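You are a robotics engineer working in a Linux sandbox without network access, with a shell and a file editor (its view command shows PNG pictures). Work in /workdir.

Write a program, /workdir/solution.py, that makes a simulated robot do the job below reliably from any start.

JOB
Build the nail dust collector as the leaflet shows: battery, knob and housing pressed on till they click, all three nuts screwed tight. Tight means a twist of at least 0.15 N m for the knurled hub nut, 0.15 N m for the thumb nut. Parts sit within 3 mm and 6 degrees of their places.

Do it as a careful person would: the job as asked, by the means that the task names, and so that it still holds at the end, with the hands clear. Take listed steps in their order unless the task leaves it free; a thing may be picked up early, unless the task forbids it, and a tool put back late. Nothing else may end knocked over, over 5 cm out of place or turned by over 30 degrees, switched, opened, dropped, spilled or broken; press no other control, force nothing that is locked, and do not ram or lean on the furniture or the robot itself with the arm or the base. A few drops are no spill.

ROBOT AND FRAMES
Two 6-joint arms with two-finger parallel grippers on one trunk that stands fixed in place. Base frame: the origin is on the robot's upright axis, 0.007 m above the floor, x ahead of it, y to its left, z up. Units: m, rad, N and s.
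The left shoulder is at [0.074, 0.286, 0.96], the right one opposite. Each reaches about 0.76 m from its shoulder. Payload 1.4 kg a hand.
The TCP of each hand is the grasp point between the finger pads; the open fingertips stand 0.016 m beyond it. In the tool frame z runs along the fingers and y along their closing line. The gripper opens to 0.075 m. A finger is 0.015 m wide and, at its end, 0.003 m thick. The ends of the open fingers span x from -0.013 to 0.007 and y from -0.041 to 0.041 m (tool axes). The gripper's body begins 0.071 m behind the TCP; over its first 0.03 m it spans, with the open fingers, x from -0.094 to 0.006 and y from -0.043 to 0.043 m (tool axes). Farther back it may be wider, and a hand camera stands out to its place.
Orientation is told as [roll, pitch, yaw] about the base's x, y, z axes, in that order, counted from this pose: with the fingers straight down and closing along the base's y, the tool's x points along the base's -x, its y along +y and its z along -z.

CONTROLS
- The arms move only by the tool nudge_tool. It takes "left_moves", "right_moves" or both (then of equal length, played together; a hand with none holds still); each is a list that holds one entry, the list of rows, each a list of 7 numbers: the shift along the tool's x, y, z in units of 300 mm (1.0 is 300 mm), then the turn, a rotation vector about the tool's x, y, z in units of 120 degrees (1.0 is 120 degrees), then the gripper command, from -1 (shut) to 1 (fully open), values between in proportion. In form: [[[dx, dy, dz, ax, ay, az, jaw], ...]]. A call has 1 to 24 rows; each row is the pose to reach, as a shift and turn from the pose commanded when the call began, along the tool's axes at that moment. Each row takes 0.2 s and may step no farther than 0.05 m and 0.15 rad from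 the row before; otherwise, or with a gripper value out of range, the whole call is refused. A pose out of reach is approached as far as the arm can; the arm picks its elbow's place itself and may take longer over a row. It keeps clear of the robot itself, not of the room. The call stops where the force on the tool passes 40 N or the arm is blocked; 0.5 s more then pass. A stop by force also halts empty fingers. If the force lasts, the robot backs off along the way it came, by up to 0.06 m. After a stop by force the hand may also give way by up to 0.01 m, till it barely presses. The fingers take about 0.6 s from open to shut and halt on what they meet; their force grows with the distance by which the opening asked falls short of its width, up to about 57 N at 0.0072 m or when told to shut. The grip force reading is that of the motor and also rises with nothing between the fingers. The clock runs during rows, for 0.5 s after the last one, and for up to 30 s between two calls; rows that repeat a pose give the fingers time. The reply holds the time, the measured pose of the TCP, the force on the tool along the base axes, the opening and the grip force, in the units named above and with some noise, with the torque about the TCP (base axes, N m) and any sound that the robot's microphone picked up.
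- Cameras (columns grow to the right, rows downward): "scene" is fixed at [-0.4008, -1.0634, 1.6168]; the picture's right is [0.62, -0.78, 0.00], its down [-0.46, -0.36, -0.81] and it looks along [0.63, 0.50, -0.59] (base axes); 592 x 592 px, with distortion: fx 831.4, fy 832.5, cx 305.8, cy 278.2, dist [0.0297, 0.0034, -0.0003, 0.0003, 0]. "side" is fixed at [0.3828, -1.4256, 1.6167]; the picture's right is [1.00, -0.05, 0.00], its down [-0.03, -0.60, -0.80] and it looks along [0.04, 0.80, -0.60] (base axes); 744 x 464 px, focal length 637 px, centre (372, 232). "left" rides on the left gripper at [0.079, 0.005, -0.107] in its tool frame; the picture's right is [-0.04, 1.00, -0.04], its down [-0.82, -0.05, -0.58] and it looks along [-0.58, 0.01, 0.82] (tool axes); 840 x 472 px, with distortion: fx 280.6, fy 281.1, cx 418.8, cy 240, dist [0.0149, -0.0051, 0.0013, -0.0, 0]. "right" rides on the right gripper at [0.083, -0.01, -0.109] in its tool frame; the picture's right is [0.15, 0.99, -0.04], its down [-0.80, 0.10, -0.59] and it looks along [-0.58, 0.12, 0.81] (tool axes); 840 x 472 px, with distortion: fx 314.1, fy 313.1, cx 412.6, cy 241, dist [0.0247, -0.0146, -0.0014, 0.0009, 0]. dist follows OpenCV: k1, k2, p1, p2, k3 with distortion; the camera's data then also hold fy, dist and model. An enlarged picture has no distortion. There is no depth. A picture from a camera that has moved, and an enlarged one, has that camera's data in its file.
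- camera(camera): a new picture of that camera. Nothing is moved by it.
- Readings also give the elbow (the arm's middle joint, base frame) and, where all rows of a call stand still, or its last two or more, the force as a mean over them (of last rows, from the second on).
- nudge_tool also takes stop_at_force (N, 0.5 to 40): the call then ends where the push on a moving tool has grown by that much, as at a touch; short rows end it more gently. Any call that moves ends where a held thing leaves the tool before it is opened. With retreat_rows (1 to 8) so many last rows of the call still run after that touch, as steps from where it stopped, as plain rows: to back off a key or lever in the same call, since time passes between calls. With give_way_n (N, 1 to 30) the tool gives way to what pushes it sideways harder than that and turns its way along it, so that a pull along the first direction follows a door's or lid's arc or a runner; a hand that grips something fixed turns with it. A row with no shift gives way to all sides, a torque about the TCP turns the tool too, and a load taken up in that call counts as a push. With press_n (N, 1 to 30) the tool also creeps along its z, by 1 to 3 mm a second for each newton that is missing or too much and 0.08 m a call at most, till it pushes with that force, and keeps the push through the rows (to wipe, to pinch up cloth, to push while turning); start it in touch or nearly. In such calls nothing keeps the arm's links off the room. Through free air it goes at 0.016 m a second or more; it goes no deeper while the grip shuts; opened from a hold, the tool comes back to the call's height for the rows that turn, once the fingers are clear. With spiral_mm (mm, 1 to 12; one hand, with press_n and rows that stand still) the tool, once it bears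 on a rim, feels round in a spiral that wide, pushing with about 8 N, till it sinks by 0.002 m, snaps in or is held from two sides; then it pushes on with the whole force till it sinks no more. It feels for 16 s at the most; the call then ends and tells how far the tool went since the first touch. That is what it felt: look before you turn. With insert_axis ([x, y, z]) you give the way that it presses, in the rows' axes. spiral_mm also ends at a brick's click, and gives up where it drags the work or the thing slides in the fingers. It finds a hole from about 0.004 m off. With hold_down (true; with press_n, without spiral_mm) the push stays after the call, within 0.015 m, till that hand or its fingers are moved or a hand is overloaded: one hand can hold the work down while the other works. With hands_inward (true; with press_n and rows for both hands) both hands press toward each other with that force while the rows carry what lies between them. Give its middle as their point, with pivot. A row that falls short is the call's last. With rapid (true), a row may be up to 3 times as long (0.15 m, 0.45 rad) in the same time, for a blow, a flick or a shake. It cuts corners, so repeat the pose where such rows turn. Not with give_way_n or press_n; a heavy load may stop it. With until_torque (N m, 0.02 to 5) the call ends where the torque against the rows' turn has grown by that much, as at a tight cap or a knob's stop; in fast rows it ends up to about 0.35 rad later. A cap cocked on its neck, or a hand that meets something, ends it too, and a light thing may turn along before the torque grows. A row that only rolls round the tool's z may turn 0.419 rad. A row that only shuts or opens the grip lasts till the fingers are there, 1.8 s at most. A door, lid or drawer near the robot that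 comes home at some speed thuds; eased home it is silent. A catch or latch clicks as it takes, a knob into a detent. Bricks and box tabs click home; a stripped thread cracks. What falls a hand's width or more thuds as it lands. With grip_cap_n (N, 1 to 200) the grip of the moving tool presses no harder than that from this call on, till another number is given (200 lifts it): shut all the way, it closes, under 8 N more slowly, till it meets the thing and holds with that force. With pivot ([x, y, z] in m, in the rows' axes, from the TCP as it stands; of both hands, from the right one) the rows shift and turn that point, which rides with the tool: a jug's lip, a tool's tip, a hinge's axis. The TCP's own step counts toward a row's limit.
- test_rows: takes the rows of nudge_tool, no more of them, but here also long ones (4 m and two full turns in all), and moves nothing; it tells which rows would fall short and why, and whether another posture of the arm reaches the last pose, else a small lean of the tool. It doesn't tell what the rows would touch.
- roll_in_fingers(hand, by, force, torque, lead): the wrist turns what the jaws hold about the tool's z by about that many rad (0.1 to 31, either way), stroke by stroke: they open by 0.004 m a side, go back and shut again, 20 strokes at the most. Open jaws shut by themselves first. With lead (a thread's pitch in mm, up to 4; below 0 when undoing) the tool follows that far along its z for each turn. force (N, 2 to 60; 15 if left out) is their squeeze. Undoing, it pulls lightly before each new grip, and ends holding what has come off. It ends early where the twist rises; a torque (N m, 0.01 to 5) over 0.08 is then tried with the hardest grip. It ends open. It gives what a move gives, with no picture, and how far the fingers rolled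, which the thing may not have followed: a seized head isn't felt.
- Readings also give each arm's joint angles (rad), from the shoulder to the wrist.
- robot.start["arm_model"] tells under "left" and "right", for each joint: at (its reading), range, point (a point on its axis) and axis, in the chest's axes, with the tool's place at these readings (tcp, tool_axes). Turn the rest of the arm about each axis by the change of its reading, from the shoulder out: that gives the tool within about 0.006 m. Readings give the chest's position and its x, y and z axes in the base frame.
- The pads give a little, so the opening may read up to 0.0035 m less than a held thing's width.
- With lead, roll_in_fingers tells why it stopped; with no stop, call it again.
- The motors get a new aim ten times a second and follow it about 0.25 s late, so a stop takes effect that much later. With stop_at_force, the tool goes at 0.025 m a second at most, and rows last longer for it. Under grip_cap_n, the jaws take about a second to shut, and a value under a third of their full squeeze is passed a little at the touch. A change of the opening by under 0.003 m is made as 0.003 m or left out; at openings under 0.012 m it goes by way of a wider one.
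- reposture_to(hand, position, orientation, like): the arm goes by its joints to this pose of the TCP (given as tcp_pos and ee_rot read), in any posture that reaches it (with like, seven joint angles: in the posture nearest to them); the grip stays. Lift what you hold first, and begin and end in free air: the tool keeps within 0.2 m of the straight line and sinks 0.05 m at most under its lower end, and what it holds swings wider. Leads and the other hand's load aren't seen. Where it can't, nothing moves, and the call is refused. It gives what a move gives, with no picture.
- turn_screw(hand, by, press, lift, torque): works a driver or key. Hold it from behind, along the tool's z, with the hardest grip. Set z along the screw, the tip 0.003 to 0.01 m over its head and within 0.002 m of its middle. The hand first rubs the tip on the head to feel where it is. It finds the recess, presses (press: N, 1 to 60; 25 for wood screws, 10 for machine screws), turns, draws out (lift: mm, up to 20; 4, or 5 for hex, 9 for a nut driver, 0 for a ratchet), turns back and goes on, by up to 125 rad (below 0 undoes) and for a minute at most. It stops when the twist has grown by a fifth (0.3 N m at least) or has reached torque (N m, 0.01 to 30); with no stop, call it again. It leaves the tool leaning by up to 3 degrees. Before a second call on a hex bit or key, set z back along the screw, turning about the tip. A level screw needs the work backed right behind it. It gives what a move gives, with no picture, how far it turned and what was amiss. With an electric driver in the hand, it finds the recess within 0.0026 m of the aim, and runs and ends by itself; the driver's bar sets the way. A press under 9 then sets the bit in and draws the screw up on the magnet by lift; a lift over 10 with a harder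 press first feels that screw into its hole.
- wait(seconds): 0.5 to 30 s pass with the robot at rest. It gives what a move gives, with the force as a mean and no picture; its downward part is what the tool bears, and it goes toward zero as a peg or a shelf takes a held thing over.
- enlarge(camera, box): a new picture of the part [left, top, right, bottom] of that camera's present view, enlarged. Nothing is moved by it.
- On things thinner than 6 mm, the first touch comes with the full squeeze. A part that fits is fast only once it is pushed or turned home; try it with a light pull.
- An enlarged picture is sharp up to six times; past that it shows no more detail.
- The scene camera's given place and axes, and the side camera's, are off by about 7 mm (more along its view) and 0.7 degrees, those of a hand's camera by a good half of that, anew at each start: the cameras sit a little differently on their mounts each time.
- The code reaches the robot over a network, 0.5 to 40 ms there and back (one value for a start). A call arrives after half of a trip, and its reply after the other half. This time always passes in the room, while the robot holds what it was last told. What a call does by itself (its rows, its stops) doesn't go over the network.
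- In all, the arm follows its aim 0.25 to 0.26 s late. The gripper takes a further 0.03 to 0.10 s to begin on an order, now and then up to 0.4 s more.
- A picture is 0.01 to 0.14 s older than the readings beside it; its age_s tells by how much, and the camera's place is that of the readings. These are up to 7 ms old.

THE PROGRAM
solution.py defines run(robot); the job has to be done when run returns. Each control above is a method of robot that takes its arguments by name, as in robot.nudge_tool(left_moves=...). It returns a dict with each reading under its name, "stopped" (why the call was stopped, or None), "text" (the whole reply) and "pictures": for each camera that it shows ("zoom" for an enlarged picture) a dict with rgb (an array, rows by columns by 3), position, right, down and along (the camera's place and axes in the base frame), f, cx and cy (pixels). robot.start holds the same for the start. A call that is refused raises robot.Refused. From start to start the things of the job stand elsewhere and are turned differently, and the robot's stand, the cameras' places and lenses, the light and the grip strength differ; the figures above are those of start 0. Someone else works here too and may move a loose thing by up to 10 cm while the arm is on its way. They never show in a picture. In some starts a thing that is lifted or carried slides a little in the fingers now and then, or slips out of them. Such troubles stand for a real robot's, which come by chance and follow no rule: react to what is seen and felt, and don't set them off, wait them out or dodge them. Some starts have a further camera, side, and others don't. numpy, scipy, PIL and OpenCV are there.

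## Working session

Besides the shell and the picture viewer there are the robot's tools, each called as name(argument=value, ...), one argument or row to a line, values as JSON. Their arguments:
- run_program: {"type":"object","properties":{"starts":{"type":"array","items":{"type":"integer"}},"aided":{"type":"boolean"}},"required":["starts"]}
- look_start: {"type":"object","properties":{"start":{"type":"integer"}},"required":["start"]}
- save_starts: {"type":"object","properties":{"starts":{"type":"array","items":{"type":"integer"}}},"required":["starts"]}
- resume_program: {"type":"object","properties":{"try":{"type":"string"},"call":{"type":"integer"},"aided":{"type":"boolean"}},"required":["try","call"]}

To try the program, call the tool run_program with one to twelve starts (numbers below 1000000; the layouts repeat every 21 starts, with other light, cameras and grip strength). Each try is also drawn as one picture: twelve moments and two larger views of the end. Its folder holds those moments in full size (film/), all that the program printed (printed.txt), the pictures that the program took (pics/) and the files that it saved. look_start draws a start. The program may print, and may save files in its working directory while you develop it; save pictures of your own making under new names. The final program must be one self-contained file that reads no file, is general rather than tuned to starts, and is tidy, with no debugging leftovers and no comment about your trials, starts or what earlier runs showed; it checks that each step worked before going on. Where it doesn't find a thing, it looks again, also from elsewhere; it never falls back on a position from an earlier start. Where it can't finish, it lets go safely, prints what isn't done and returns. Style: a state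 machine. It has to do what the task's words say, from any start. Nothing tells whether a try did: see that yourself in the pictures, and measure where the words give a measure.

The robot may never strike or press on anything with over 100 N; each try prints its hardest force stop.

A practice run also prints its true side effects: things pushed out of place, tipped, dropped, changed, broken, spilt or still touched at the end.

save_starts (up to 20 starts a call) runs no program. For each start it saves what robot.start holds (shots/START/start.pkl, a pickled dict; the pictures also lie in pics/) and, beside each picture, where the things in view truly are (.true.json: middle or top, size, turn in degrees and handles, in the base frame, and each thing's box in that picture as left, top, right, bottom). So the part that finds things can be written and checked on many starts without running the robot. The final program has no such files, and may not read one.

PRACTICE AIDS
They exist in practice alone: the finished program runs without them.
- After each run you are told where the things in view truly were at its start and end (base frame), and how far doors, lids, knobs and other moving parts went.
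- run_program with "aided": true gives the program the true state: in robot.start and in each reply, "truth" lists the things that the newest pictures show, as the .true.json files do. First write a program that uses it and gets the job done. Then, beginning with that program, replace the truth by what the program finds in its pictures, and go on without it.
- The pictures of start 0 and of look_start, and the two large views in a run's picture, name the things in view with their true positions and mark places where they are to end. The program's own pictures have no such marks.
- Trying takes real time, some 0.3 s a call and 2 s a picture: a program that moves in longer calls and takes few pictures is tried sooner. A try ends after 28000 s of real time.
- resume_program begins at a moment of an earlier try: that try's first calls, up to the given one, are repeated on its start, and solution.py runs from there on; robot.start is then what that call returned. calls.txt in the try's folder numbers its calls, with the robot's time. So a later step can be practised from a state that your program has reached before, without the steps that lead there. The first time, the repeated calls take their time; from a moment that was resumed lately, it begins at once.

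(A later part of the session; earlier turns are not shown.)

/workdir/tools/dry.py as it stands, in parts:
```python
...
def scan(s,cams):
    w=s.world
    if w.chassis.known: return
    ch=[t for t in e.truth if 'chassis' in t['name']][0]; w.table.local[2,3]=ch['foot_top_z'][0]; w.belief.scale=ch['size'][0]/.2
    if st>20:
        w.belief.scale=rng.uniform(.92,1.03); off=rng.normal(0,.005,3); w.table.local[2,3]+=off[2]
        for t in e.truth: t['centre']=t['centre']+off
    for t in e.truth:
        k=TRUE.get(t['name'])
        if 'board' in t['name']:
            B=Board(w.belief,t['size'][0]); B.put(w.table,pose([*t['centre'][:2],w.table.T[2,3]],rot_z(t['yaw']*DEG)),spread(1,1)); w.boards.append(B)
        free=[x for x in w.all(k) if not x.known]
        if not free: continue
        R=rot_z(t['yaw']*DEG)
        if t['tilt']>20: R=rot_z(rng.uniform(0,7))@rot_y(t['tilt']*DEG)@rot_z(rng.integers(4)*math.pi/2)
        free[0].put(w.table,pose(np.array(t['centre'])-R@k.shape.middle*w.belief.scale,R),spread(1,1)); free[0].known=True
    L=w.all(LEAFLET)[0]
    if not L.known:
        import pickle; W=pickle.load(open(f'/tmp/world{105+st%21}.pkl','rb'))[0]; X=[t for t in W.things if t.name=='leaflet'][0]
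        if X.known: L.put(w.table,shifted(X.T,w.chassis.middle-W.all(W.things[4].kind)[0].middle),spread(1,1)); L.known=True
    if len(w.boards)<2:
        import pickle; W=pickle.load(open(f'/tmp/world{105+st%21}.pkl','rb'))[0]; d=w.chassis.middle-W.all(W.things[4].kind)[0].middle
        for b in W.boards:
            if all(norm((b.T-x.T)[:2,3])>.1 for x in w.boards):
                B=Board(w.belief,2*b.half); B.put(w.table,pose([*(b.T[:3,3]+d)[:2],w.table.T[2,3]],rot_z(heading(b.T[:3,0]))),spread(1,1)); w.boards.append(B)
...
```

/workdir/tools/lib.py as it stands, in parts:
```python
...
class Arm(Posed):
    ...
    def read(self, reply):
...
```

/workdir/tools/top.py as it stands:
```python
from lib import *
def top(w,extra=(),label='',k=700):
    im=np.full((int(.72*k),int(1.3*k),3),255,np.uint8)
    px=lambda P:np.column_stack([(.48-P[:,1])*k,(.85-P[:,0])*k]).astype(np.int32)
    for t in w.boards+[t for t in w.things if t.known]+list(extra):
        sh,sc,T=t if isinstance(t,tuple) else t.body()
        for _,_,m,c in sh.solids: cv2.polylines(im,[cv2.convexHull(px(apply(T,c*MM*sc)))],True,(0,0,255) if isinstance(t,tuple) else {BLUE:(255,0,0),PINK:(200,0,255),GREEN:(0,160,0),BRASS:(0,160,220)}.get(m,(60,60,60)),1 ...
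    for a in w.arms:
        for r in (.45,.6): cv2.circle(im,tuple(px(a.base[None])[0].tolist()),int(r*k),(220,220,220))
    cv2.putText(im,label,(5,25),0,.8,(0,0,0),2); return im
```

View /tmp/m.png

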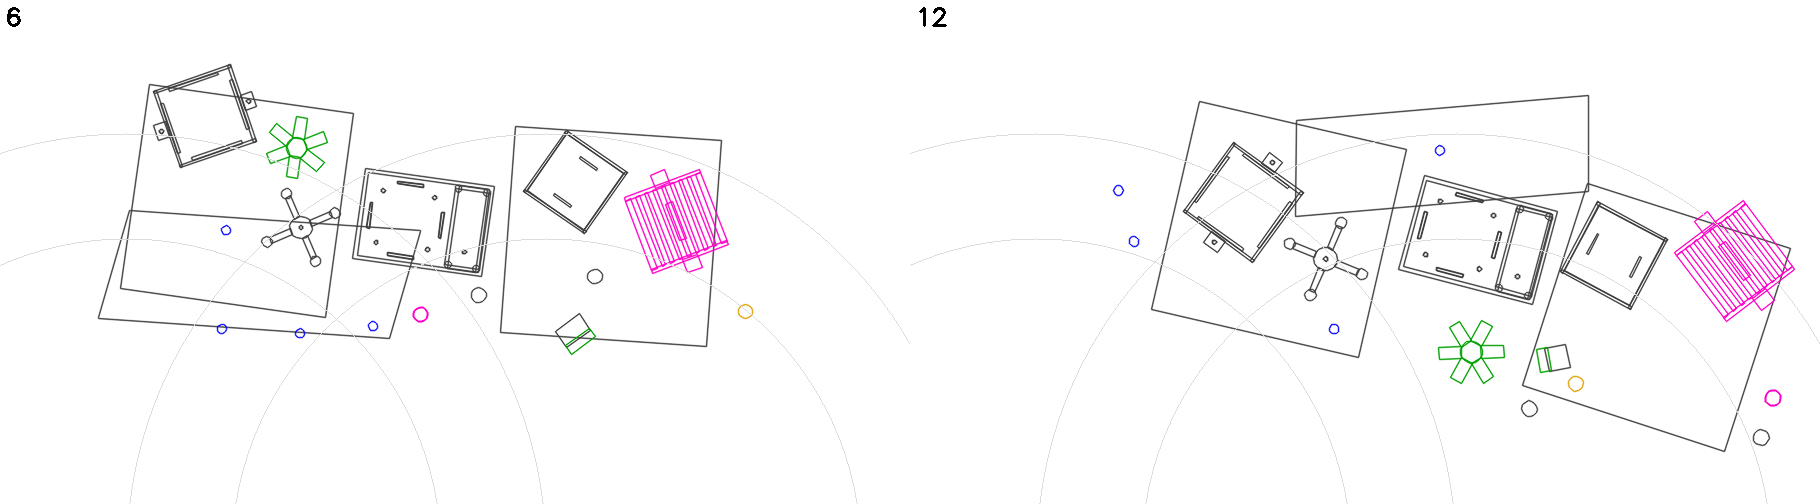

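```bash
cd /workdir && cat src/55_world.py src/57_scout.py; ls -la /tmp/world111.pkl /tmp/world117.pkl; ls runs | tail -50 | tr '\n' ' '
```

```text
# ---------------------------------------------------------------- the robot and the table

class World:
    FIT_ERROR, SQUASHED_FIT_ERROR = spread((0.12, 0.12, 0.5), 0.25), spread((0.15, 0.15, 40), 2)

    def __init__(self, robot):
        self.robot, self.belief = robot, Belief()
        self.left, self.right = self.arms = [Arm(robot, self.belief, side) for side in ("left", "right")]
        self.fixed = [Camera(self.belief, name, robot.start["pictures"][name])
                      for name in ("scene", "side") if name in robot.start["pictures"]]
        self.table = Frame(self.belief, None, pose((0, 0, self.right.base[2] - 0.22)), spread((0, 0, 15), 0))
        self.things = [Thing(self.belief, kind) for kind in KIT for _ in range(kind.count)]
        self.chassis, self.housing, self.boards = self.all(CHASSIS)[0], self.all(HOUSING)[0], []

    def all(self, kind):
        return [thing for thing in self.things if thing.kind is kind]

    def loose(self):
        """The parts that lie about."""
        return [thing for thing in self.things if thing.known and not thing.seat and thing.kind not in (CHASSIS, LEAFLET)]

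    def bodies(self, but=()):
        """What is known to stand on the table."""
        things = [thing for thing in self.things if (self.chassis if thing.seat else thing).known]
        return [thing.body() for thing in things + self.boards if thing not in but]

    def lose(self, thing):
        """Gives a thing up for lost. The chassis will be sought with all that is built on it."""
        thing.known = bool(thing.seat)
        if thing is self.chassis:
            whole = Shape(0)
            for part in [thing] + [part for part in self.things if part.seat]:
                T = part.seen_from(thing)
                whole.add(part.kind.shape, pose(T[:3, 3] / (thing.scale * MM), T[:3, :3]))
            thing.shape = whole.done()
        raise Setback(f"the {thing.name} is not where it was expected")

    def cast(self, eye, points, but=()):
        """Where rays from the eye first meet a known thing on their way to the points."""
        share = np.ones(len(points))
        for shape, scale, T in self.bodies(but):
            share = np.minimum(share, shape.hits(apply(inv(T), eye) / scale, apply(inv(T), points) / scale).min(0))
        return eye + (points - eye) * share[:, None]

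    def hides(self, thing, eye):
        return norm(self.cast(eye, thing.middle[None], [thing])[0] - thing.middle) > thing.shape.extent

    def ground(self, points, but=()):
        """The heights of what lies under the points."""
        points = points * (1, 1, 0) + UP * self.table.T[2, 3]
        return self.cast(points.mean(0) + 20 * UP, points, but)[:, 2]

    def rest(self, thing):
        """Takes it that a thing lies on what is under it."""
        if thing.kind.flip is not None and thing.T[2, 2] < 0:
            thing.local = thing.local @ pose(thing.kind.flip[:3, 3] * thing.scale, thing.kind.flip[:3, :3])
        thing.attach(self.table)
        T, corners = thing.local, thing.corners()
        around = np.vstack([thing.middle, corners + unit((corners - thing.middle) * (1, 1, 0)) * 8 * MM])
        under = self.ground(around, [thing]) if self.boards else self.table.T[2, 3] + np.array([0, Board.THICKNESS])
        uneven, foot = np.ptp(under) / MM, corners[:, 2].min()
        height, doubt = (under.min(), 1) if self.boards and foot < under.min() else (np.median(under), 1 + 0.6 * uneven)
        level = pose(T[:3, 3] + UP * (height - foot), rot_exp(np.cross(T[:3, 2], UP)) @ T[:3, :3])
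        sway = 1e3 if lean(T) > 12 * DEG else 0.3 + uneven / 4
        thing.pin(level, spread((1e4, 1e4, doubt), (sway, sway, 1e3)))

    def occluders(self, camera, but=()):
        hands = [(hand_shape(round(arm.width / MM), arm.camera is not camera), 1.0, arm.T) for arm in self.arms]
        back = inv(camera.T)
        return [(shape, scale, back @ T) for shape, scale, T in self.bodies(but) + hands]

    def snap(self, camera, points, margin):
        """An enlarged picture of the points with a margin (m) round them, or None if they are out of view."""
        points, whole = apply(inv(camera.T), points), camera.whole
        points = points[points[:, 2] > 0.03]
        if not len(points):
            return None
        uv, pad = whole.project(points), whole.f * margin / points[:, 2:]
        low, high = np.maximum((uv - pad).min(0), 0), np.minimum((uv + pad).max(0), whole.size)
        if np.any(high - low < 4):
            return None
        half = whole.size * min(1.0, max(np.max((high - low) / whole.size), 1 / 6)) / 2
        middle = np.clip((low + high) / 2, half, whole.size - half)
        return self.picture(camera, [*(middle - half), *(middle + half)])

    def picture(self, camera, box=None):
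        box = np.rint(box or [0, 0, *camera.whole.size]).astype(int).tolist()
        picture = self.robot.enlarge(camera=camera.name, box=box)["pictures"]["zoom"]
        if camera.parent:
            camera.parent.note(camera_pose(picture) @ inv(camera.given))
        return View(picture)

    def expect(self, camera, frame):
        """A frame's believed pose in a camera's frame, how that hangs on the state, and its covariance."""
        expected, H = frame.seen_from(camera), frame.jacobian_from(camera)
        if frame.scaled:
            H[:3, self.belief.states[0]] -= expected[:3, 3]
        return expected, H, H @ self.belief.P @ H.T + np.diag(spread(0.5, 0.4) ** 2)

    def accept(self, camera, frame, fit):
        _, H, _ = self.expect(camera, frame)
        before, ray = self.belief.scale, unit(fit.T[:3, 3])
        axes = twice(rot_exp(np.cross(UP, ray)))
        squashed = any(arm.load is frame and frame.kind is DAMPER for arm in self.arms)
        error = (self.SQUASHED_FIT_ERROR if squashed else self.FIT_ERROR) * np.repeat([max(1.0, norm(fit.T[:3, 3]) / 0.2), 1.0], 3)
        error[2] = math.hypot(error[2], norm(fit.T[:3, 3]) * 0.6 / np.ptp(fit.outline.uv, axis=0).max() / max(fit.share, 0.3))
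        soften = np.linalg.inv(np.eye(6) + fit.information @ axes @ np.diag(error ** 2) @ axes.T)

        def residual():
            size = self.belief.scale / before if frame.scaled else 1.0
            return gap(pose(fit.T[:3, 3] * size, fit.T[:3, :3]), frame.seen_from(camera))

        self.belief.update(H, soften @ fit.information, residual, soften @ fit.pull)

    @staticmethod
    def match(view, shape, scale, expected, covariance, others):
        """The best fit of a shape near where it is expected."""
        middle = apply(expected, shape.middle * scale)
        L, across = lever(middle - expected[:3, 3]), np.eye(3) - np.outer(unit(middle), unit(middle))
        radius = 3 * math.sqrt(np.linalg.eigvalsh(across @ (L @ covariance @ L.T)[:3, :3] @ across)[-1])
        fits = [Fit(view, shape, scale, expected, expected, covariance, others,
                    min(30.0, max(8.0, min(radius, 3 * MM) * view.f / middle[2])))]
        if fits[0].score < 0.8 or radius > 4 * MM:
            telling = np.eye(3) - np.outer(expected[:3, 2], expected[:3, 2]) * (shape.extent < 0.02)
            variances, axes = np.linalg.eigh(telling @ covariance[3:, 3:] @ telling)
            step = max(4 * DEG, 2.5 * MM / shape.extent)
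            count = min(8, int(2.5 * math.sqrt(variances[-1]) / step + 0.5))
            poses = [pose(middle, rot_exp(axes[:, -1] * k * step)) @ shifted(expected, -middle) for k in range(-count, count + 1)]
            fits += [Fit(view, shape, scale, start, expected, covariance, others, reach)
                     for _, start, reach in search(view, shape, scale, poses, radius + 3 * MM, others, 2)]
        for fit in fits:
            d = gap(fit.T, expected)
            fit.surprise = d @ np.linalg.solve(covariance, d)
        return max(fits, key=lambda fit: fit.score - 0.002 * fit.surprise / max(fit.share, 0.25))

    def sight(self, camera, view, thing, rival=-math.inf):
        """Learns from a view where a thing is. The more that surprises, the more plainly it has to beat a rival score."""
        expected, _, covariance = self.expect(camera, thing)
        if not view or apply(expected, thing.shape.middle)[2] < 0.03:
            return False
        fit = self.match(view, thing.shape, thing.scale, expected, covariance, self.occluders(camera, [thing]))
        thing.fit = fit
        shaded = thing.seat or thing.kind is DAMPER and thing.parent in self.arms
        least = max(rival + 0.08 + 0.015 * fit.surprise, 0.37 if shaded else thing.kind.least_score)
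        if fit.score < least or fit.surprise > 60 or fit.count < 60 and fit.share < (0.05 if fit.score > 0.75 else 0.12):
            return False
        self.accept(camera, thing, fit)
        thing.score = fit.score
        return True

    def sight_load(self, arm, view, slip):
        """Sees that the held thing is there. Its pose is changed only if it plainly has slid between the fingers."""
        thing, camera, certain = arm.load, arm.camera, self.belief.P.copy()
        if not view:
            return False
        T = thing.seen_from(camera)
        still = Fit(view, thing.shape, thing.scale, T, T, np.diag(spread(0.03, 0.03) ** 2), self.occluders(camera, [thing]), 4)
        thing.still = still
        if still.score > 0.9 * thing.score:
            return True
        slide = 2.0 if thing.kind is DAMPER else 0.6
        thing.loosen(slip * spread((slide, 0.15, slide), (0.4, 7, 0.4)), pose(PINCH))
        thing.loosen(spread((0, 0, 4 * (slip - 1)), 0), inv(arm.T))
        if self.sight(camera, view, thing, still.score):
            return True
        self.belief.P = certain
        return still.score > 0.6 * thing.score

    def look(self, camera, thing):
        return self.sight(camera, self.snap(camera, thing.corners(), 0.02), thing)

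    def find_fingers(self, arm):
        """Learns how a hand's camera sits from where it sees the fingers."""
        shape = hand_shape(round(arm.width / MM, 1), body=False, fine=True)
        view = self.snap(arm.camera, apply(arm.T, shape.corners[shape.corners[:, 2] > -0.02]), 0.02)
        expected, _, covariance = self.expect(arm.camera, arm)
        fit = self.match(view, shape, 1.0, expected, covariance, [])
        arm.fit = fit
        if fit.score > 0.5:
            self.accept(arm.camera, arm, fit)
        return fit.score > 0.5


# ---------------------------------------------------------------- finding things

class Scout:
    """Searches whole pictures for the things whose places are not known, and maps the table."""
    CELL = 2 * MM
    GROUND = np.stack(np.meshgrid(np.arange(0.1, 0.9, CELL), np.arange(-0.9, 0.6, CELL), 0.0, indexing="ij"), -1)[:, :, 0]

    def __init__(self, world):
        self.world, self.mistaken = world, []

    def overhead(self, camera, view, height, unmasked=()):
        """A view laid onto a plane over the table: the cells' places and colours, and which show nothing known."""
        bare = np.ones(view.rgb.shape[:2], np.uint8)
        for shape, scale, T in self.world.occluders(camera, [*self.world.boards, *unmasked]):
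            for *_, corners in shape.solids:
                corners = apply(T, corners * MM * scale)
                if corners[:, 2].min() > 0.02:
                    cv2.fillConvexPoly(bare, cv2.convexHull(np.rint(view.project(corners)).astype(np.int32)), 0)
        places = self.GROUND + UP * (self.world.table.T[2, 3] + height)
        uv = view.project(apply(inv(camera.T), places)).astype(np.float32)
        return places, view.colours(uv, 0.7), cv2.remap(cv2.erode(bare, np.ones((5, 5))), uv, None, cv2.INTER_NEAREST) > 0

    def clues(self, camera, view, kind):
        """Places where the view shows a blot of a kind's colour and size, the likeliest first."""
        world, height = self.world, kind.shape.middle[2] + Board.THICKNESS / 2
        perches = [thing for thing in world.things if world.boards and thing.scaled and kind.colour not in thing.shape.materials]
        places, colours, bare = self.overhead(camera, view, height, perches)
        suits = likeness(colours, kind.colour)[0] * bare
        if not kind.small:
            light = np.log(colours.mean(-1) + 12)
            suits *= ramp(cv2.morphologyEx(light, cv2.MORPH_GRADIENT, np.ones((3, 3))), 0.05, 0.2)
        size = kind.shape.extent / self.CELL
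        stride = max(1, int(size / 5))
        blots = cv2.blur(cv2.blur(suits, (int(0.7 * size) | 1,) * 2), (int(0.7 * size) | 1,) * 2)[::stride, ::stride]
        peaks = np.argwhere((blots == ndimage.maximum_filter(blots, 7)) & (blots > 0.03))
        ring = np.array([rot_z(a)[:2, 0] for a in np.arange(12) * math.pi / 6]) * 1.6 * size / stride
        around = ndimage.map_coordinates(blots, (peaks[:, None] + ring).transpose(2, 0, 1), order=1, mode="nearest")
        strength = blots[tuple(peaks.T)] - np.sort(around, 1)[:, -3 if kind.small else -5]
        found = []
        for k in np.argsort(-strength):
            place = places[tuple(peaks[k] * stride)]
            if (strength[k] > (0.1 if kind.small else 0.02) and all(norm(place - p) > kind.shape.extent / 2 for p in found)
                    and min(norm((place - arm.base)[:2]) for arm in world.arms) < 0.8 + kind.shape.extent):
                found.append(place)
        eye, lift = camera.T[:3, 3], UP * kind.shape.middle[2]
        others = [thing for thing in world.things + world.boards if thing not in perches]
        return [world.cast(eye - lift, place[None] - lift, others)[0] + lift for place in found[:kind.count + 4]]

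    def guesses(self, camera, view, thing, place, radius, best=1):
        """The poses near a place, in the camera's frame, that suit a view best."""
        back = inv(camera.T)
        unsure = thing.kind.turns == ROUND or thing.dropped and best > 1 or sum(other.known for other in self.world.things) < 2
        depths = (1.0, 0.925, 1.075) if unsure else (1.0,)
        poses = [pose(apply(back, place) * depth, back[:3, :3] @ R) @ pose(-thing.shape.middle * thing.scale)
                 for depth in depths for R in thing.kind.attitudes(thing.dropped)]
        return search(view, thing.shape, thing.scale, poses, radius, self.others(camera, thing), best)

    def others(self, camera, thing):
        return self.world.occluders(camera, self.world.boards + [thing])

    def examine(self, camera, thing, place, radius=0.012, least_share=0.6):
        """Takes a close picture of a place, and enters the thing if it is there."""
        world, shape, others = self.world, thing.shape, self.others(camera, thing)
        view = world.snap(camera, place[None], 1.3 * shape.extent + radius)
        if not view:
            return False

        def fitted(T, reach):
            return Fit(view, shape, thing.scale, T, T, np.diag(spread(20, 6) ** 2), others, reach)

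        def middle(fit):
            return apply(camera.T @ fit.T, shape.middle * thing.scale)

        def merit(fit):
            upright = abs((camera.T @ fit.T)[2, 2]) > math.cos(12 * DEG)
            return fit.score * min(1.0, fit.share / 0.8) + 0.05 * upright

        guesses = self.guesses(camera, view, thing, place, radius, 7 if thing.kind.small or thing.dropped else 3)
        fits = [fitted(T, reach) for _, T, reach in guesses]
        if thing.known:
            fits.append(fitted(thing.seen_from(camera), 12.0))
        fits += [fitted(fit.T @ change, 8.0) for fit in fits for change in thing.kind.lookalikes]
        near = radius + 0.3 * shape.extent + 0.01 + 0.12 * norm(place - camera.T[:3, 3])
        self.fit = fit = max((fit for fit in fits if norm(middle(fit) - place) < near), key=merit, default=None)
        least_score = 0.8 if thing.kind is LEAFLET else 0.58 if thing.kind.turns == ROUND else 0.52
        least_share *= 1.0 if shape is thing.kind.shape else 0.3
        if fit is None or fit.score < least_score or fit.share < least_share or not self.vacant(middle(fit), thing):
            return False
        if fit.score < 0.8 and any(kind is thing.kind and norm(spot - middle(fit)) < 0.025 for kind, spot in self.mistaken):
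            return False
        thing.shape = thing.kind.shape
        thing.put(camera, camera.T @ fit.T, spread(50, 10))
        world.accept(camera, thing, fit)
        world.rest(thing)
        thing.known, thing.dropped = True, False
        return True

    def leads(self, views, thing):
        """Cameras and places that are worth a close picture, the most promising first."""
        clues = [(rank, camera, place) for camera, view in views.items()
                 for rank, place in enumerate(self.clues(camera, view, thing.kind))]
        doubtful = []
        for _, camera, place in sorted(clues, key=lambda clue: clue[0] + 2 * norm(clue[2] - clue[1].T[:3, 3])):
            if self.vacant(place, thing):
                for score, T, _ in self.guesses(camera, views[camera], thing, place, 0.6 * thing.shape.extent):
                    lead = camera, apply(camera.T @ T, thing.shape.middle * thing.scale)
                    self.score = score
                    if score > (0.62 if thing.kind.small else 0.45):
                        yield lead
                    elif score > 0.25:
                        doubtful.append((score, lead))
        for self.score, lead in sorted(doubtful, key=lambda item: -item[0])[:thing.kind.count + 2]:
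            if self.vacant(lead[1], thing):
                yield lead

    def vacant(self, place, thing):
        return all(norm((other.middle - place)[:2]) > (0.01 if thing.known else 0.02)
                   for other in self.world.all(thing.kind) if other.known and other is not thing)

    def scan(self, cameras):
        world = self.world
        views = {camera: world.picture(camera) for camera in cameras}
        for kind in sorted(KIT, key=lambda kind: not all(thing.known for thing in world.all(kind))):
            missing = [thing for thing in world.all(kind) if not thing.known]
            for camera, place in self.leads(views, missing[0]) if missing else ():
                if self.examine(camera, missing[-1], place) and missing.pop() and not missing:
                    break
            if not kind.small and kind is not LEAFLET and not missing and not world.boards:
                for camera, view in views.items():
                    world.sight(camera, view, world.all(kind)[0])
        return views

    def votes(self, views, among):
        """For each cell, how many views show board there, how many the table top and how many something else."""
        votes = np.zeros((3, *among.shape), np.float32)
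        for camera, view in views.items():
            _, colours, bare = self.overhead(camera, view, Board.THICKNESS)
            r, g, b = np.moveaxis(np.log(colours + 12), -1, 0)
            shade = np.stack([r - b, g - (r + b) / 2, 0.3 * g], -1)
            samples = shade[bare & (among > 0)]
            if len(samples) > 5000:
                samples = samples[np.argsort(samples[:, 0])]
                cool, warm = np.median(samples[:len(samples) // 3], 0), np.median(samples[-len(samples) // 5:], 0)
                board, top = (np.linalg.norm(shade - c, axis=-1) < norm(warm - cool) / 2 for c in (cool, warm))
                votes += np.array([board, top, ~board & ~top]) * bare * (1.0 if camera.parent else 0.5)
        return votes

    def map_table(self, views):
        """Enters the two boards, which lie among the parts."""
        world, cells = self.world, self.GROUND[..., :2]
        middles = np.array([thing.middle[:2] for thing in world.things if thing.known and thing.scaled])
        among = np.zeros(cells.shape[:2], np.uint8)
        cv2.fillConvexPoly(among, cv2.convexHull(((middles - cells[0, 0]) / self.CELL)[:, ::-1].astype(np.int32)), 1)
        board, top, other = self.votes(views, among)
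        evidence = board - top - 0.3 * other

        def square(p, points):
            local = np.abs((points - p[:2]) @ rot_z(p[2] * 7)[:2, :2])
            return ramp(p[3] / 2 - np.maximum(local[..., 0], local[..., 1]), -self.CELL, self.CELL)

        for _ in range(2):
            trusted = np.where(among, evidence, np.minimum(evidence, 0))
            start = cells[among > 0][cv2.blur(trusted, (int(0.27 / self.CELL),) * 2)[among > 0].argmax()]
            near = np.linalg.norm(cells - start, axis=-1) < 0.26
            points, values, p = cells[near], evidence[near], np.array([*start, 0.0, 0.29])
            for _ in range(2):
                p = optimize.minimize(lambda p: -values @ square(p, points) + ((p[3] - 0.29) / MM) ** 2 / 5, p, method="Nelder-Mead",
                                      options=dict(initial_simplex=p + 0.015 * np.eye(5, 4), xatol=2e-4, fatol=3)).x
            world.boards.append(Board(world.belief, p[3]))
            landmark = min((thing for thing in world.things if thing.known and not thing.kind.small),
                           key=lambda thing: norm(thing.middle[:2] - p[:2]))
            world.boards[-1].lay(world.table, landmark, pose((*p[:2], 0), rot_z(p[2] * 7)))
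            evidence = evidence - 9 * square(p, cells)
-rw-r--r-- 1 agent agent 4737843 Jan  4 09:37 /tmp/world111.pkl
-rw-r--r-- 1 agent agent 4873622 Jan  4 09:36 /tmp/world117.pkl
021_start165 021_start167 022_start171 022_start172 022_start173 022_start174 022_start177 022_start178 022_start180 022_start181 022_start183 022_start184 022_start186 022_start187 023_start190 023_start191 023_start192 023_start196 023_start197 023_start198 023_start200 023_start203 023_start206 023_start207 023_start208 023_start209 024_start192 024_start196 024_start197 024_start203 024_start214 024_start215 024_start216 024_start220 024_start222 024_start223 024_start225 024_start226 025_start232 025_start233 025_start235 025_start239 025_start240 025_start242 025_start244 025_start245 025_start248 025_start249 025_start250 025_start251 
```

```bash
cd /workdir && cat exp/dev.py; cat sm; cat tools/emu.py | head -80
```

```text
import pickle, sys, traceback, os, time as _time
np.set_printoptions(precision=1, suppress=True, linewidth=220)
START = int(os.getcwd().split('start')[-1].split('_')[0]) if 'start' in os.getcwd() else 0
class Recorder:
    def __init__(s, robot):
        s._r = robot; s.start = robot.start; s.Refused = robot.Refused; s.truth = robot.start.get('truth')
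        s._f = open('log.pkl', 'wb'); s._save('start', {}, robot.start); s.n = 0; s.real = 0; s.pics = 0; s.t = 0; s.last = robot.start
        global REC, OUT, FITS; REC = s; OUT = open('my.txt', 'w'); FITS = open('fits.pkl', 'wb')
    def _save(s, name, kw, r):
        d = dict(r); d['pictures'] = {k: {a: b for a, b in v.items() if a != 'rgb'} for k, v in r['pictures'].items()}
        pickle.dump((name, kw, d), s._f); s._f.flush()
    def __getattr__(s, name):
        def f(**kw):
            if os.path.exists('/workdir/STOP') or _time.time() - T0 > LIMIT: say('TIMEOUT'); raise Quit
            t = _time.time(); s.n += 1
            r = getattr(s._r, name)(**kw); s.real += _time.time() - t; s._save(name, kw, r); s.pics += len(r['pictures'])
            if r.get('truth'): s.truth = r['truth']
            if 'time' in r:
                s.t = r['time']; s.last = r
                extra = {k: v for k, v in r.items() if k not in s.start and k != 'truth' and not any(x in k for x in ('mean force', 'joints allow', 'stops so', 'stopped'))}
                h = 'left' if 'left_moves' in kw else 'right'; rows = kw.get(h + '_moves', [[]])[0]
                say('     mv', h[0], len(rows), 'F', r[h + '_contact_force'], 'M', r[h + '_ft_torque'], 'w', round(r[h + '_gripper_width'] * 1e3, 1), r[h + '_grip_force'], 'z', r[h + '_tcp_pos'][2])
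                if r['stopped'] or extra: say('   CALL', name, '|', r['stopped'], extra)
            return r
        return f
class Quit(BaseException): pass
T0 = _time.time(); LIMIT = 9000
def say(*a):
    print(f'[{REC.n} p{REC.pics} {REC.t:.0f}s]', *a, file=OUT, flush=True)
TRUE = {'collector chassis': CHASSIS, 'fan housing': HOUSING, 'pleated filter': FILTER, 'top grille': GRILLE, 'fan motor': MOTOR, 'impeller': IMPELLER, 'battery pack': BATTERY, 'speed knob': KNOB, 'fan damper': DAMPER, 'knurled hub nut': HUB_NUT, 'thumb nut': THUMB_NUT}
def truth_of(thing):
    c = [t for t in (REC.truth or []) if TRUE.get(t['name']) is thing.kind]
    return min(c, key=lambda t: norm(np.array(t['centre']) - thing.middle)) if c else None
def err(thing):
    t = truth_of(thing)
    return f"err {(thing.middle - t['centre']) * 1e3} tilt {lean(thing.T) / DEG:.0f}/{t['tilt']}" if t else f'tilt {lean(thing.T) / DEG:.0f}'
def wrapm(cls, name):
    def deco(g):
        f = getattr(cls, name); setattr(cls, name, lambda self, *a, **k: g(f, self, *a, **k))
    return deco
@wrapm(World, 'sight')
def _(f, self, camera, view, thing, *a):
    thing.fit = None; ref = camera.parent or camera; before = thing.seen_from(ref); ok = f(self, camera, view, thing, *a); F = thing.fit
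    if F:
        say('    sight', camera.name[0], thing.name, 'ok' if ok else 'NO', '%.2f sh %.2f su %.0f' % (F.score, F.share, F.surprise), gap(thing.seen_from(ref), before) * 1e3, err(thing))
        pickle.dump((REC.pics, thing.name, thing.scale, F.T, F.score, ok), FITS); FITS.flush()
    return ok
@wrapm(World, 'sight_load')
def _(f, self, arm, view, slip):
    ok = f(self, arm, view, slip); t = arm.load; say('    held', t.name, 'ok' if ok else 'NO', '%.2f/%.2f' % (t.still.score, t.score), err(t))
    pickle.dump((REC.pics, t.name, t.scale, t.seen_from(arm.camera), t.still.score, ok), FITS); return ok
@wrapm(Scout, 'examine')
def _(f, self, camera, thing, place, *a, **k):
    ok = f(self, camera, thing, place, *a, **k); F = self.fit
    say('    exam', camera.name, thing.name, 'ok' if ok else 'NO', F and '%.2f sh %.2f' % (F.score, F.share), place * 1e3, err(thing) if ok else '')
    if F: pickle.dump((REC.pics, thing.name, thing.scale, F.T, F.score, ok), FITS); FITS.flush()
    return ok
@wrapm(Hands, 'watch')
def _(f, self, arm, thing, landmarks=(), **k):
    f(self, arm, thing, landmarks, **k)
    if landmarks and JOB.seat:
        d = inv(JOB.seat.nearest(thing.T)) @ thing.T; say('   fit', gap(thing.T, JOB.seat.nearest(thing.T)) * 1e3, 'lag', gap(arm.aim, arm.reading)[:3] * 1e3, 'F', arm.force)
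def _state(name):
    @wrapm(Job, name)
    def _(f, self):
        m = self.move; s = self.seat
        say('STATE', name, s and s.kind.name, *([m.thing.name, m.arm.side, 'cost %.1f' % m.cost, 'seat' if m.seat else m.goal[:2, 3] * 1e3, 'r %.2f' % distance_from(m.arm, m.thing.middle), 'tilt %.0f' % (math.acos(-m.hand[2, 2].clip(-1, 1)) / DEG), 'w %.0f' % (m.width * 1e3)] if name in ('approach', 'carry') else []),
            *(['scale %.3f cpu %.0f real %.0f' % (self.world.belief.scale, _time.process_time(), _time.time() - T0)] if name in ('choose', 'finish') else []))
        try: return f(self)
        except Setback as e: say('SETBACK', name, e); raise
        except Exception: say('SETBACK BUG', traceback.format_exc()); raise
for _s in State:
    if _s.name != 'END': _state(_s.name.lower())
def run(robot):
    global JOB
    JOB = Job(Recorder(robot))
    JOB.MOST_SETBACKS = 5
    try: JOB.run()
    except Quit: print('quit')
    say('END', sum(s.done for s in JOB.seats), len(JOB.seats))
SKIP, UPTO = 0, 15
@wrapm(Job, 'survey')
def _(f, self):
    r = f(self)
    for s in self.seats[:SKIP]: s.done = True
    return r
@wrapm(Job, 'choose')
def _(f, self):
    if UPTO < 15 and all(s.done for s in self.seats[:UPTO]): raise Quit
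    return f(self)
#!/usr/bin/env python3
"""sm RUN : one line of states per try, and the setbacks"""
import sys,glob,re
for d in sorted(glob.glob(f'/workdir/runs/{sys.argv[1]}*'),key=lambda d:int(re.findall(r'start(\d+)',d)[0])):
    L=open(d+'/my.txt').read().split('\n'); out=[]; S=[]; last=''
    for l in L:
        if 'STATE carry' in l: w=l.split(' cost')[0].split(); out.append(w[-2][:3]+w[-1][0].upper()+('' if ' seat ' in l else '~'))
        if 'SETBACK' in l: out.append('!'); S.append('   '+l[:150].replace('SETBACK ',''))
        if 'cpu' in l: last=l.split('scale')[1]
    st=int(re.findall(r'start(\d+)',d)[0])
    print(d.split('/')[-1],'L%d'%(st%21),L[-2][:40],last,' '.join(out))
    if S: print('\n'.join(S[:int(sys.argv[2]) if len(sys.argv)>2 else 5]))
import sys; sys.path.insert(0,'/workdir/tools')
from lib import *; import rlog,glob
TRUE = {'collector chassis': CHASSIS, 'fan housing': HOUSING, 'pleated filter': FILTER, 'top grille': GRILLE, 'fan motor': MOTOR, 'impeller': IMPELLER, 'battery pack': BATTERY, 'speed knob': KNOB, 'fan damper': DAMPER, 'knurled hub nut': HUB_NUT, 'thumb nut': THUMB_NUT}
def rgb(p): return cv2.imread(p['file'])[...,::-1].copy()
class Emu:
    def __init__(s,start):
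        s.L=L=rlog.load(glob.glob(f'/workdir/runs/01[34]_start{start}')[0]); s.start=L[0][2]
        for p in s.start['pictures'].values(): p['rgb']=rgb(p)
        P=[p for _,_,r in L[1:] for p in r['pictures'].values()]
        s.sets=[]
        for p in P:
            b=L[p['i']][1]['box']
            if b[:2]==[0,0] and b[2]==s.start['pictures'][p['cam']]['rgb'].shape[1]: s.sets.append([p])
            elif len(s.sets[-1])<10: s.sets[-1].append(p)
        s.sets=s.sets[:7+len(s.start['pictures'])-2]; s.count=0; s.cur={}
        T={}
        for _,_,r in L[:87]:
            for t in r.get('truth') or []:
                if not any(u['name']==t['name'] and norm(np.array(u['centre'])-t['centre'])<.005 for u in T.values()): T[len(T)]=t
        s.truth=list(T.values())
    def goto(s,w,k):
        p=s.sets[k][0]; s.cur[p['cam']]=s.sets[k]
        [a.read(p['read']) for a in w.arms if a.side==p['cam']]
        return {c.name:c for c in w.fixed+[a.camera for a in w.arms]}[p['cam']]
    def enlarge(s,camera,box):
        s.count+=1; S=s.cur[camera]; p=dict(S[0]); im=rgb(p); H,W=im.shape[:2]; z=W/(box[2]-box[0])
        if z>1:
            p.update(f=p['f']*z,cx=(p['cx']-box[0])*z,cy=(p['cy']-box[1])*z); out=None
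            for t in S:
                k=p['f']/t['f']; M=np.array([[k,0,p['cx']-.5-k*(t['cx']-.5)],[0,k,p['cy']-.5-k*(t['cy']-.5)]])
                if M[0,2]>W or M[1,2]>H or M[0,2]+k*W<0 or M[1,2]+k*H<0: continue
                i=rgb(t); a=cv2.warpAffine(i,M,(W,H),borderMode=cv2.BORDER_REPLICATE); m=cv2.warpAffine(np.ones(i.shape[:2],np.uint8),M,(W,H),flags=cv2.INTER_NEAREST)>0
                if out is None: out=a
                out[m]=a[m]
            im=out
        p['rgb']=im; return {'pictures':{'zoom':p}}
```

```bash
cd /workdir && for d in runs/02[2345]*; do s=${d##*start}; echo "L$((s%21)) $(grep -h 'exam .* leaflet ok' $d/my.txt | sed 's/.*exam//; s/tilt.*//' | tr '\n' ' ')"; done | sort -V | awk '{printf "%s; ", $0} NR%3==0{print ""}'; python - <<'E'
s=open('/workdir/tools/dry.py').read()
s=s.replace("if X.known: L.put","if X.known and st%21 not in (6,12): L.put")
open('/workdir/tools/dry.py','w').write(s)
E
export OMP_NUM_THREADS=1; python tools/dry.py 6 & python tools/dry.py 12; wait
```

```text
L1  scene leaflet ok 0.95 sh 1.00 [ 830.9 -207.3  919.6]  ; L1  scene leaflet ok 0.97 sh 1.00 [ 835.1 -193.4  925. ]  ; L2  scene leaflet ok 0.83 sh 0.83 [ 741.2 -297.8  883.1]  ; 
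L2  scene leaflet ok 0.86 sh 0.72 [ 772.4 -349.5  840.1]  ; L3  scene leaflet ok 0.93 sh 0.94 [ 711.5 -140.9  876.4]  ; L3  side leaflet ok 0.82 sh 0.85 [ 725.6 -152.1  842.1]  ; 
L3  side leaflet ok 0.97 sh 0.81 [ 720.8 -150.7  848.6]  ; L4  scene leaflet ok 0.91 sh 1.00 [ 705.8 -157.9  858.9]  ; L4  scene leaflet ok 0.97 sh 0.90 [ 680.1 -225.3  895.7]  ; 
L4  scene leaflet ok 0.97 sh 0.97 [ 727.2 -136.1  838.8]  ; L5 ; L5  side leaflet ok 0.82 sh 0.92 [ 763.7 -118.   862.5]  ; 
L6  scene leaflet ok 0.96 sh 0.67 [ 769.1 -174.2  918.5]  ; L6  side leaflet ok 0.96 sh 1.00 [ 774.1 -187.7  909.4]  ; L7  side leaflet ok 0.81 sh 0.90 [ 830.1 -204.3  838.5]  ; 
L7  side leaflet ok 0.81 sh 0.90 [ 830.1 -204.4  838.6]  ; L8  left leaflet ok 0.87 sh 0.64 [ 628.4 -280.5  896.5]  ; L8  left leaflet ok 0.87 sh 0.64 [ 631.3 -266.1  895.8]  ; 
L8  left leaflet ok 0.88 sh 0.67 [ 633.4 -276.9  897.6]  ; L9  scene leaflet ok 0.88 sh 0.99 [ 813.2 -133.9  892. ]  ; L9  scene leaflet ok 0.96 sh 0.88 [ 760.6 -168.4  916. ]  ; 
L9  side leaflet ok 0.97 sh 1.00 [ 818.4 -147.4  842.5]  ; L10  scene leaflet ok 0.98 sh 1.00 [778.2 -58.5 896.9]  ; L10  side leaflet ok 0.95 sh 1.00 [ 749.7 -119.7  919.2]  ; 
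L11  scene leaflet ok 0.97 sh 0.77 [788.2 -94.8 896.4]  ; L11  side leaflet ok 0.86 sh 1.00 [812.4 -65.3 905. ]  ; L12  left leaflet ok 0.88 sh 0.70 [ 676.8 -298.   889.9]  ; 
L12  scene leaflet ok 0.97 sh 1.00 [ 700.8 -409.6  906.8]  ; L13  scene leaflet ok 0.96 sh 0.83 [ 703.6 -330.8  896.3]  ; L13  scene leaflet ok 0.97 sh 1.00 [ 706.  -328.2  904.5]  ; 
L13  side leaflet ok 0.81 sh 0.98 [ 770.7 -295.2  826. ]  ; L14  scene leaflet ok 0.98 sh 0.95 [ 805.1 -193.8  898.8]  ; L14  side leaflet ok 0.84 sh 1.00 [ 791.6 -124.7  837.3]  ; 
L14  side leaflet ok 0.95 sh 1.00 [ 808.  -166.   874.8]  ; L15  side leaflet ok 0.95 sh 1.00 [730.9  39.  872.3]  ; L15  side leaflet ok 0.97 sh 0.97 [757.8  55.1 835.6]  ; 
L16  side leaflet ok 0.82 sh 0.87 [ 766.  -331.2  846.4]  ; L16  side leaflet ok 0.97 sh 0.93 [ 753.2 -326.8  864.7]  ; L17  scene leaflet ok 0.97 sh 1.00 [ 770.5 -178.9  881.2]  ; 
L17  side leaflet ok 0.81 sh 1.00 [ 771.5 -163.8  864.1]  ; L18  scene leaflet ok 0.96 sh 1.00 [835.2 -64.6 892. ]  ; L18  scene leaflet ok 0.97 sh 0.72 [839.1 -60.5 899.4]  ; 
L18  scene leaflet ok 0.97 sh 0.84 [ 817.9 -121.3  899. ]  ; L19  scene leaflet ok 0.96 sh 0.75 [ 784.2 -223.5  880.8]  ; L19  scene leaflet ok 0.96 sh 1.00 [ 776.  -201.9  860.4]  ; 
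L19  scene leaflet ok 0.97 sh 0.79 [ 769.8 -188.5  863. ]  ; L20  scene leaflet ok 0.96 sh 1.00 [ 746.5 -274.4  902.2]  ; L20  side leaflet ok 0.92 sh 0.91 [ 790.4 -256.   869.5]  ; 
The dust collector is built.
12 moves 19 sim 573 cpu 15 r 0.448->0.448 hits 0  battR dampL dampL grilR
The dust collector is built.
6 moves 21 sim 608 cpu 17 r 0.503->0.503 hits 0  battR dampL dampL impeL housL grilR
```

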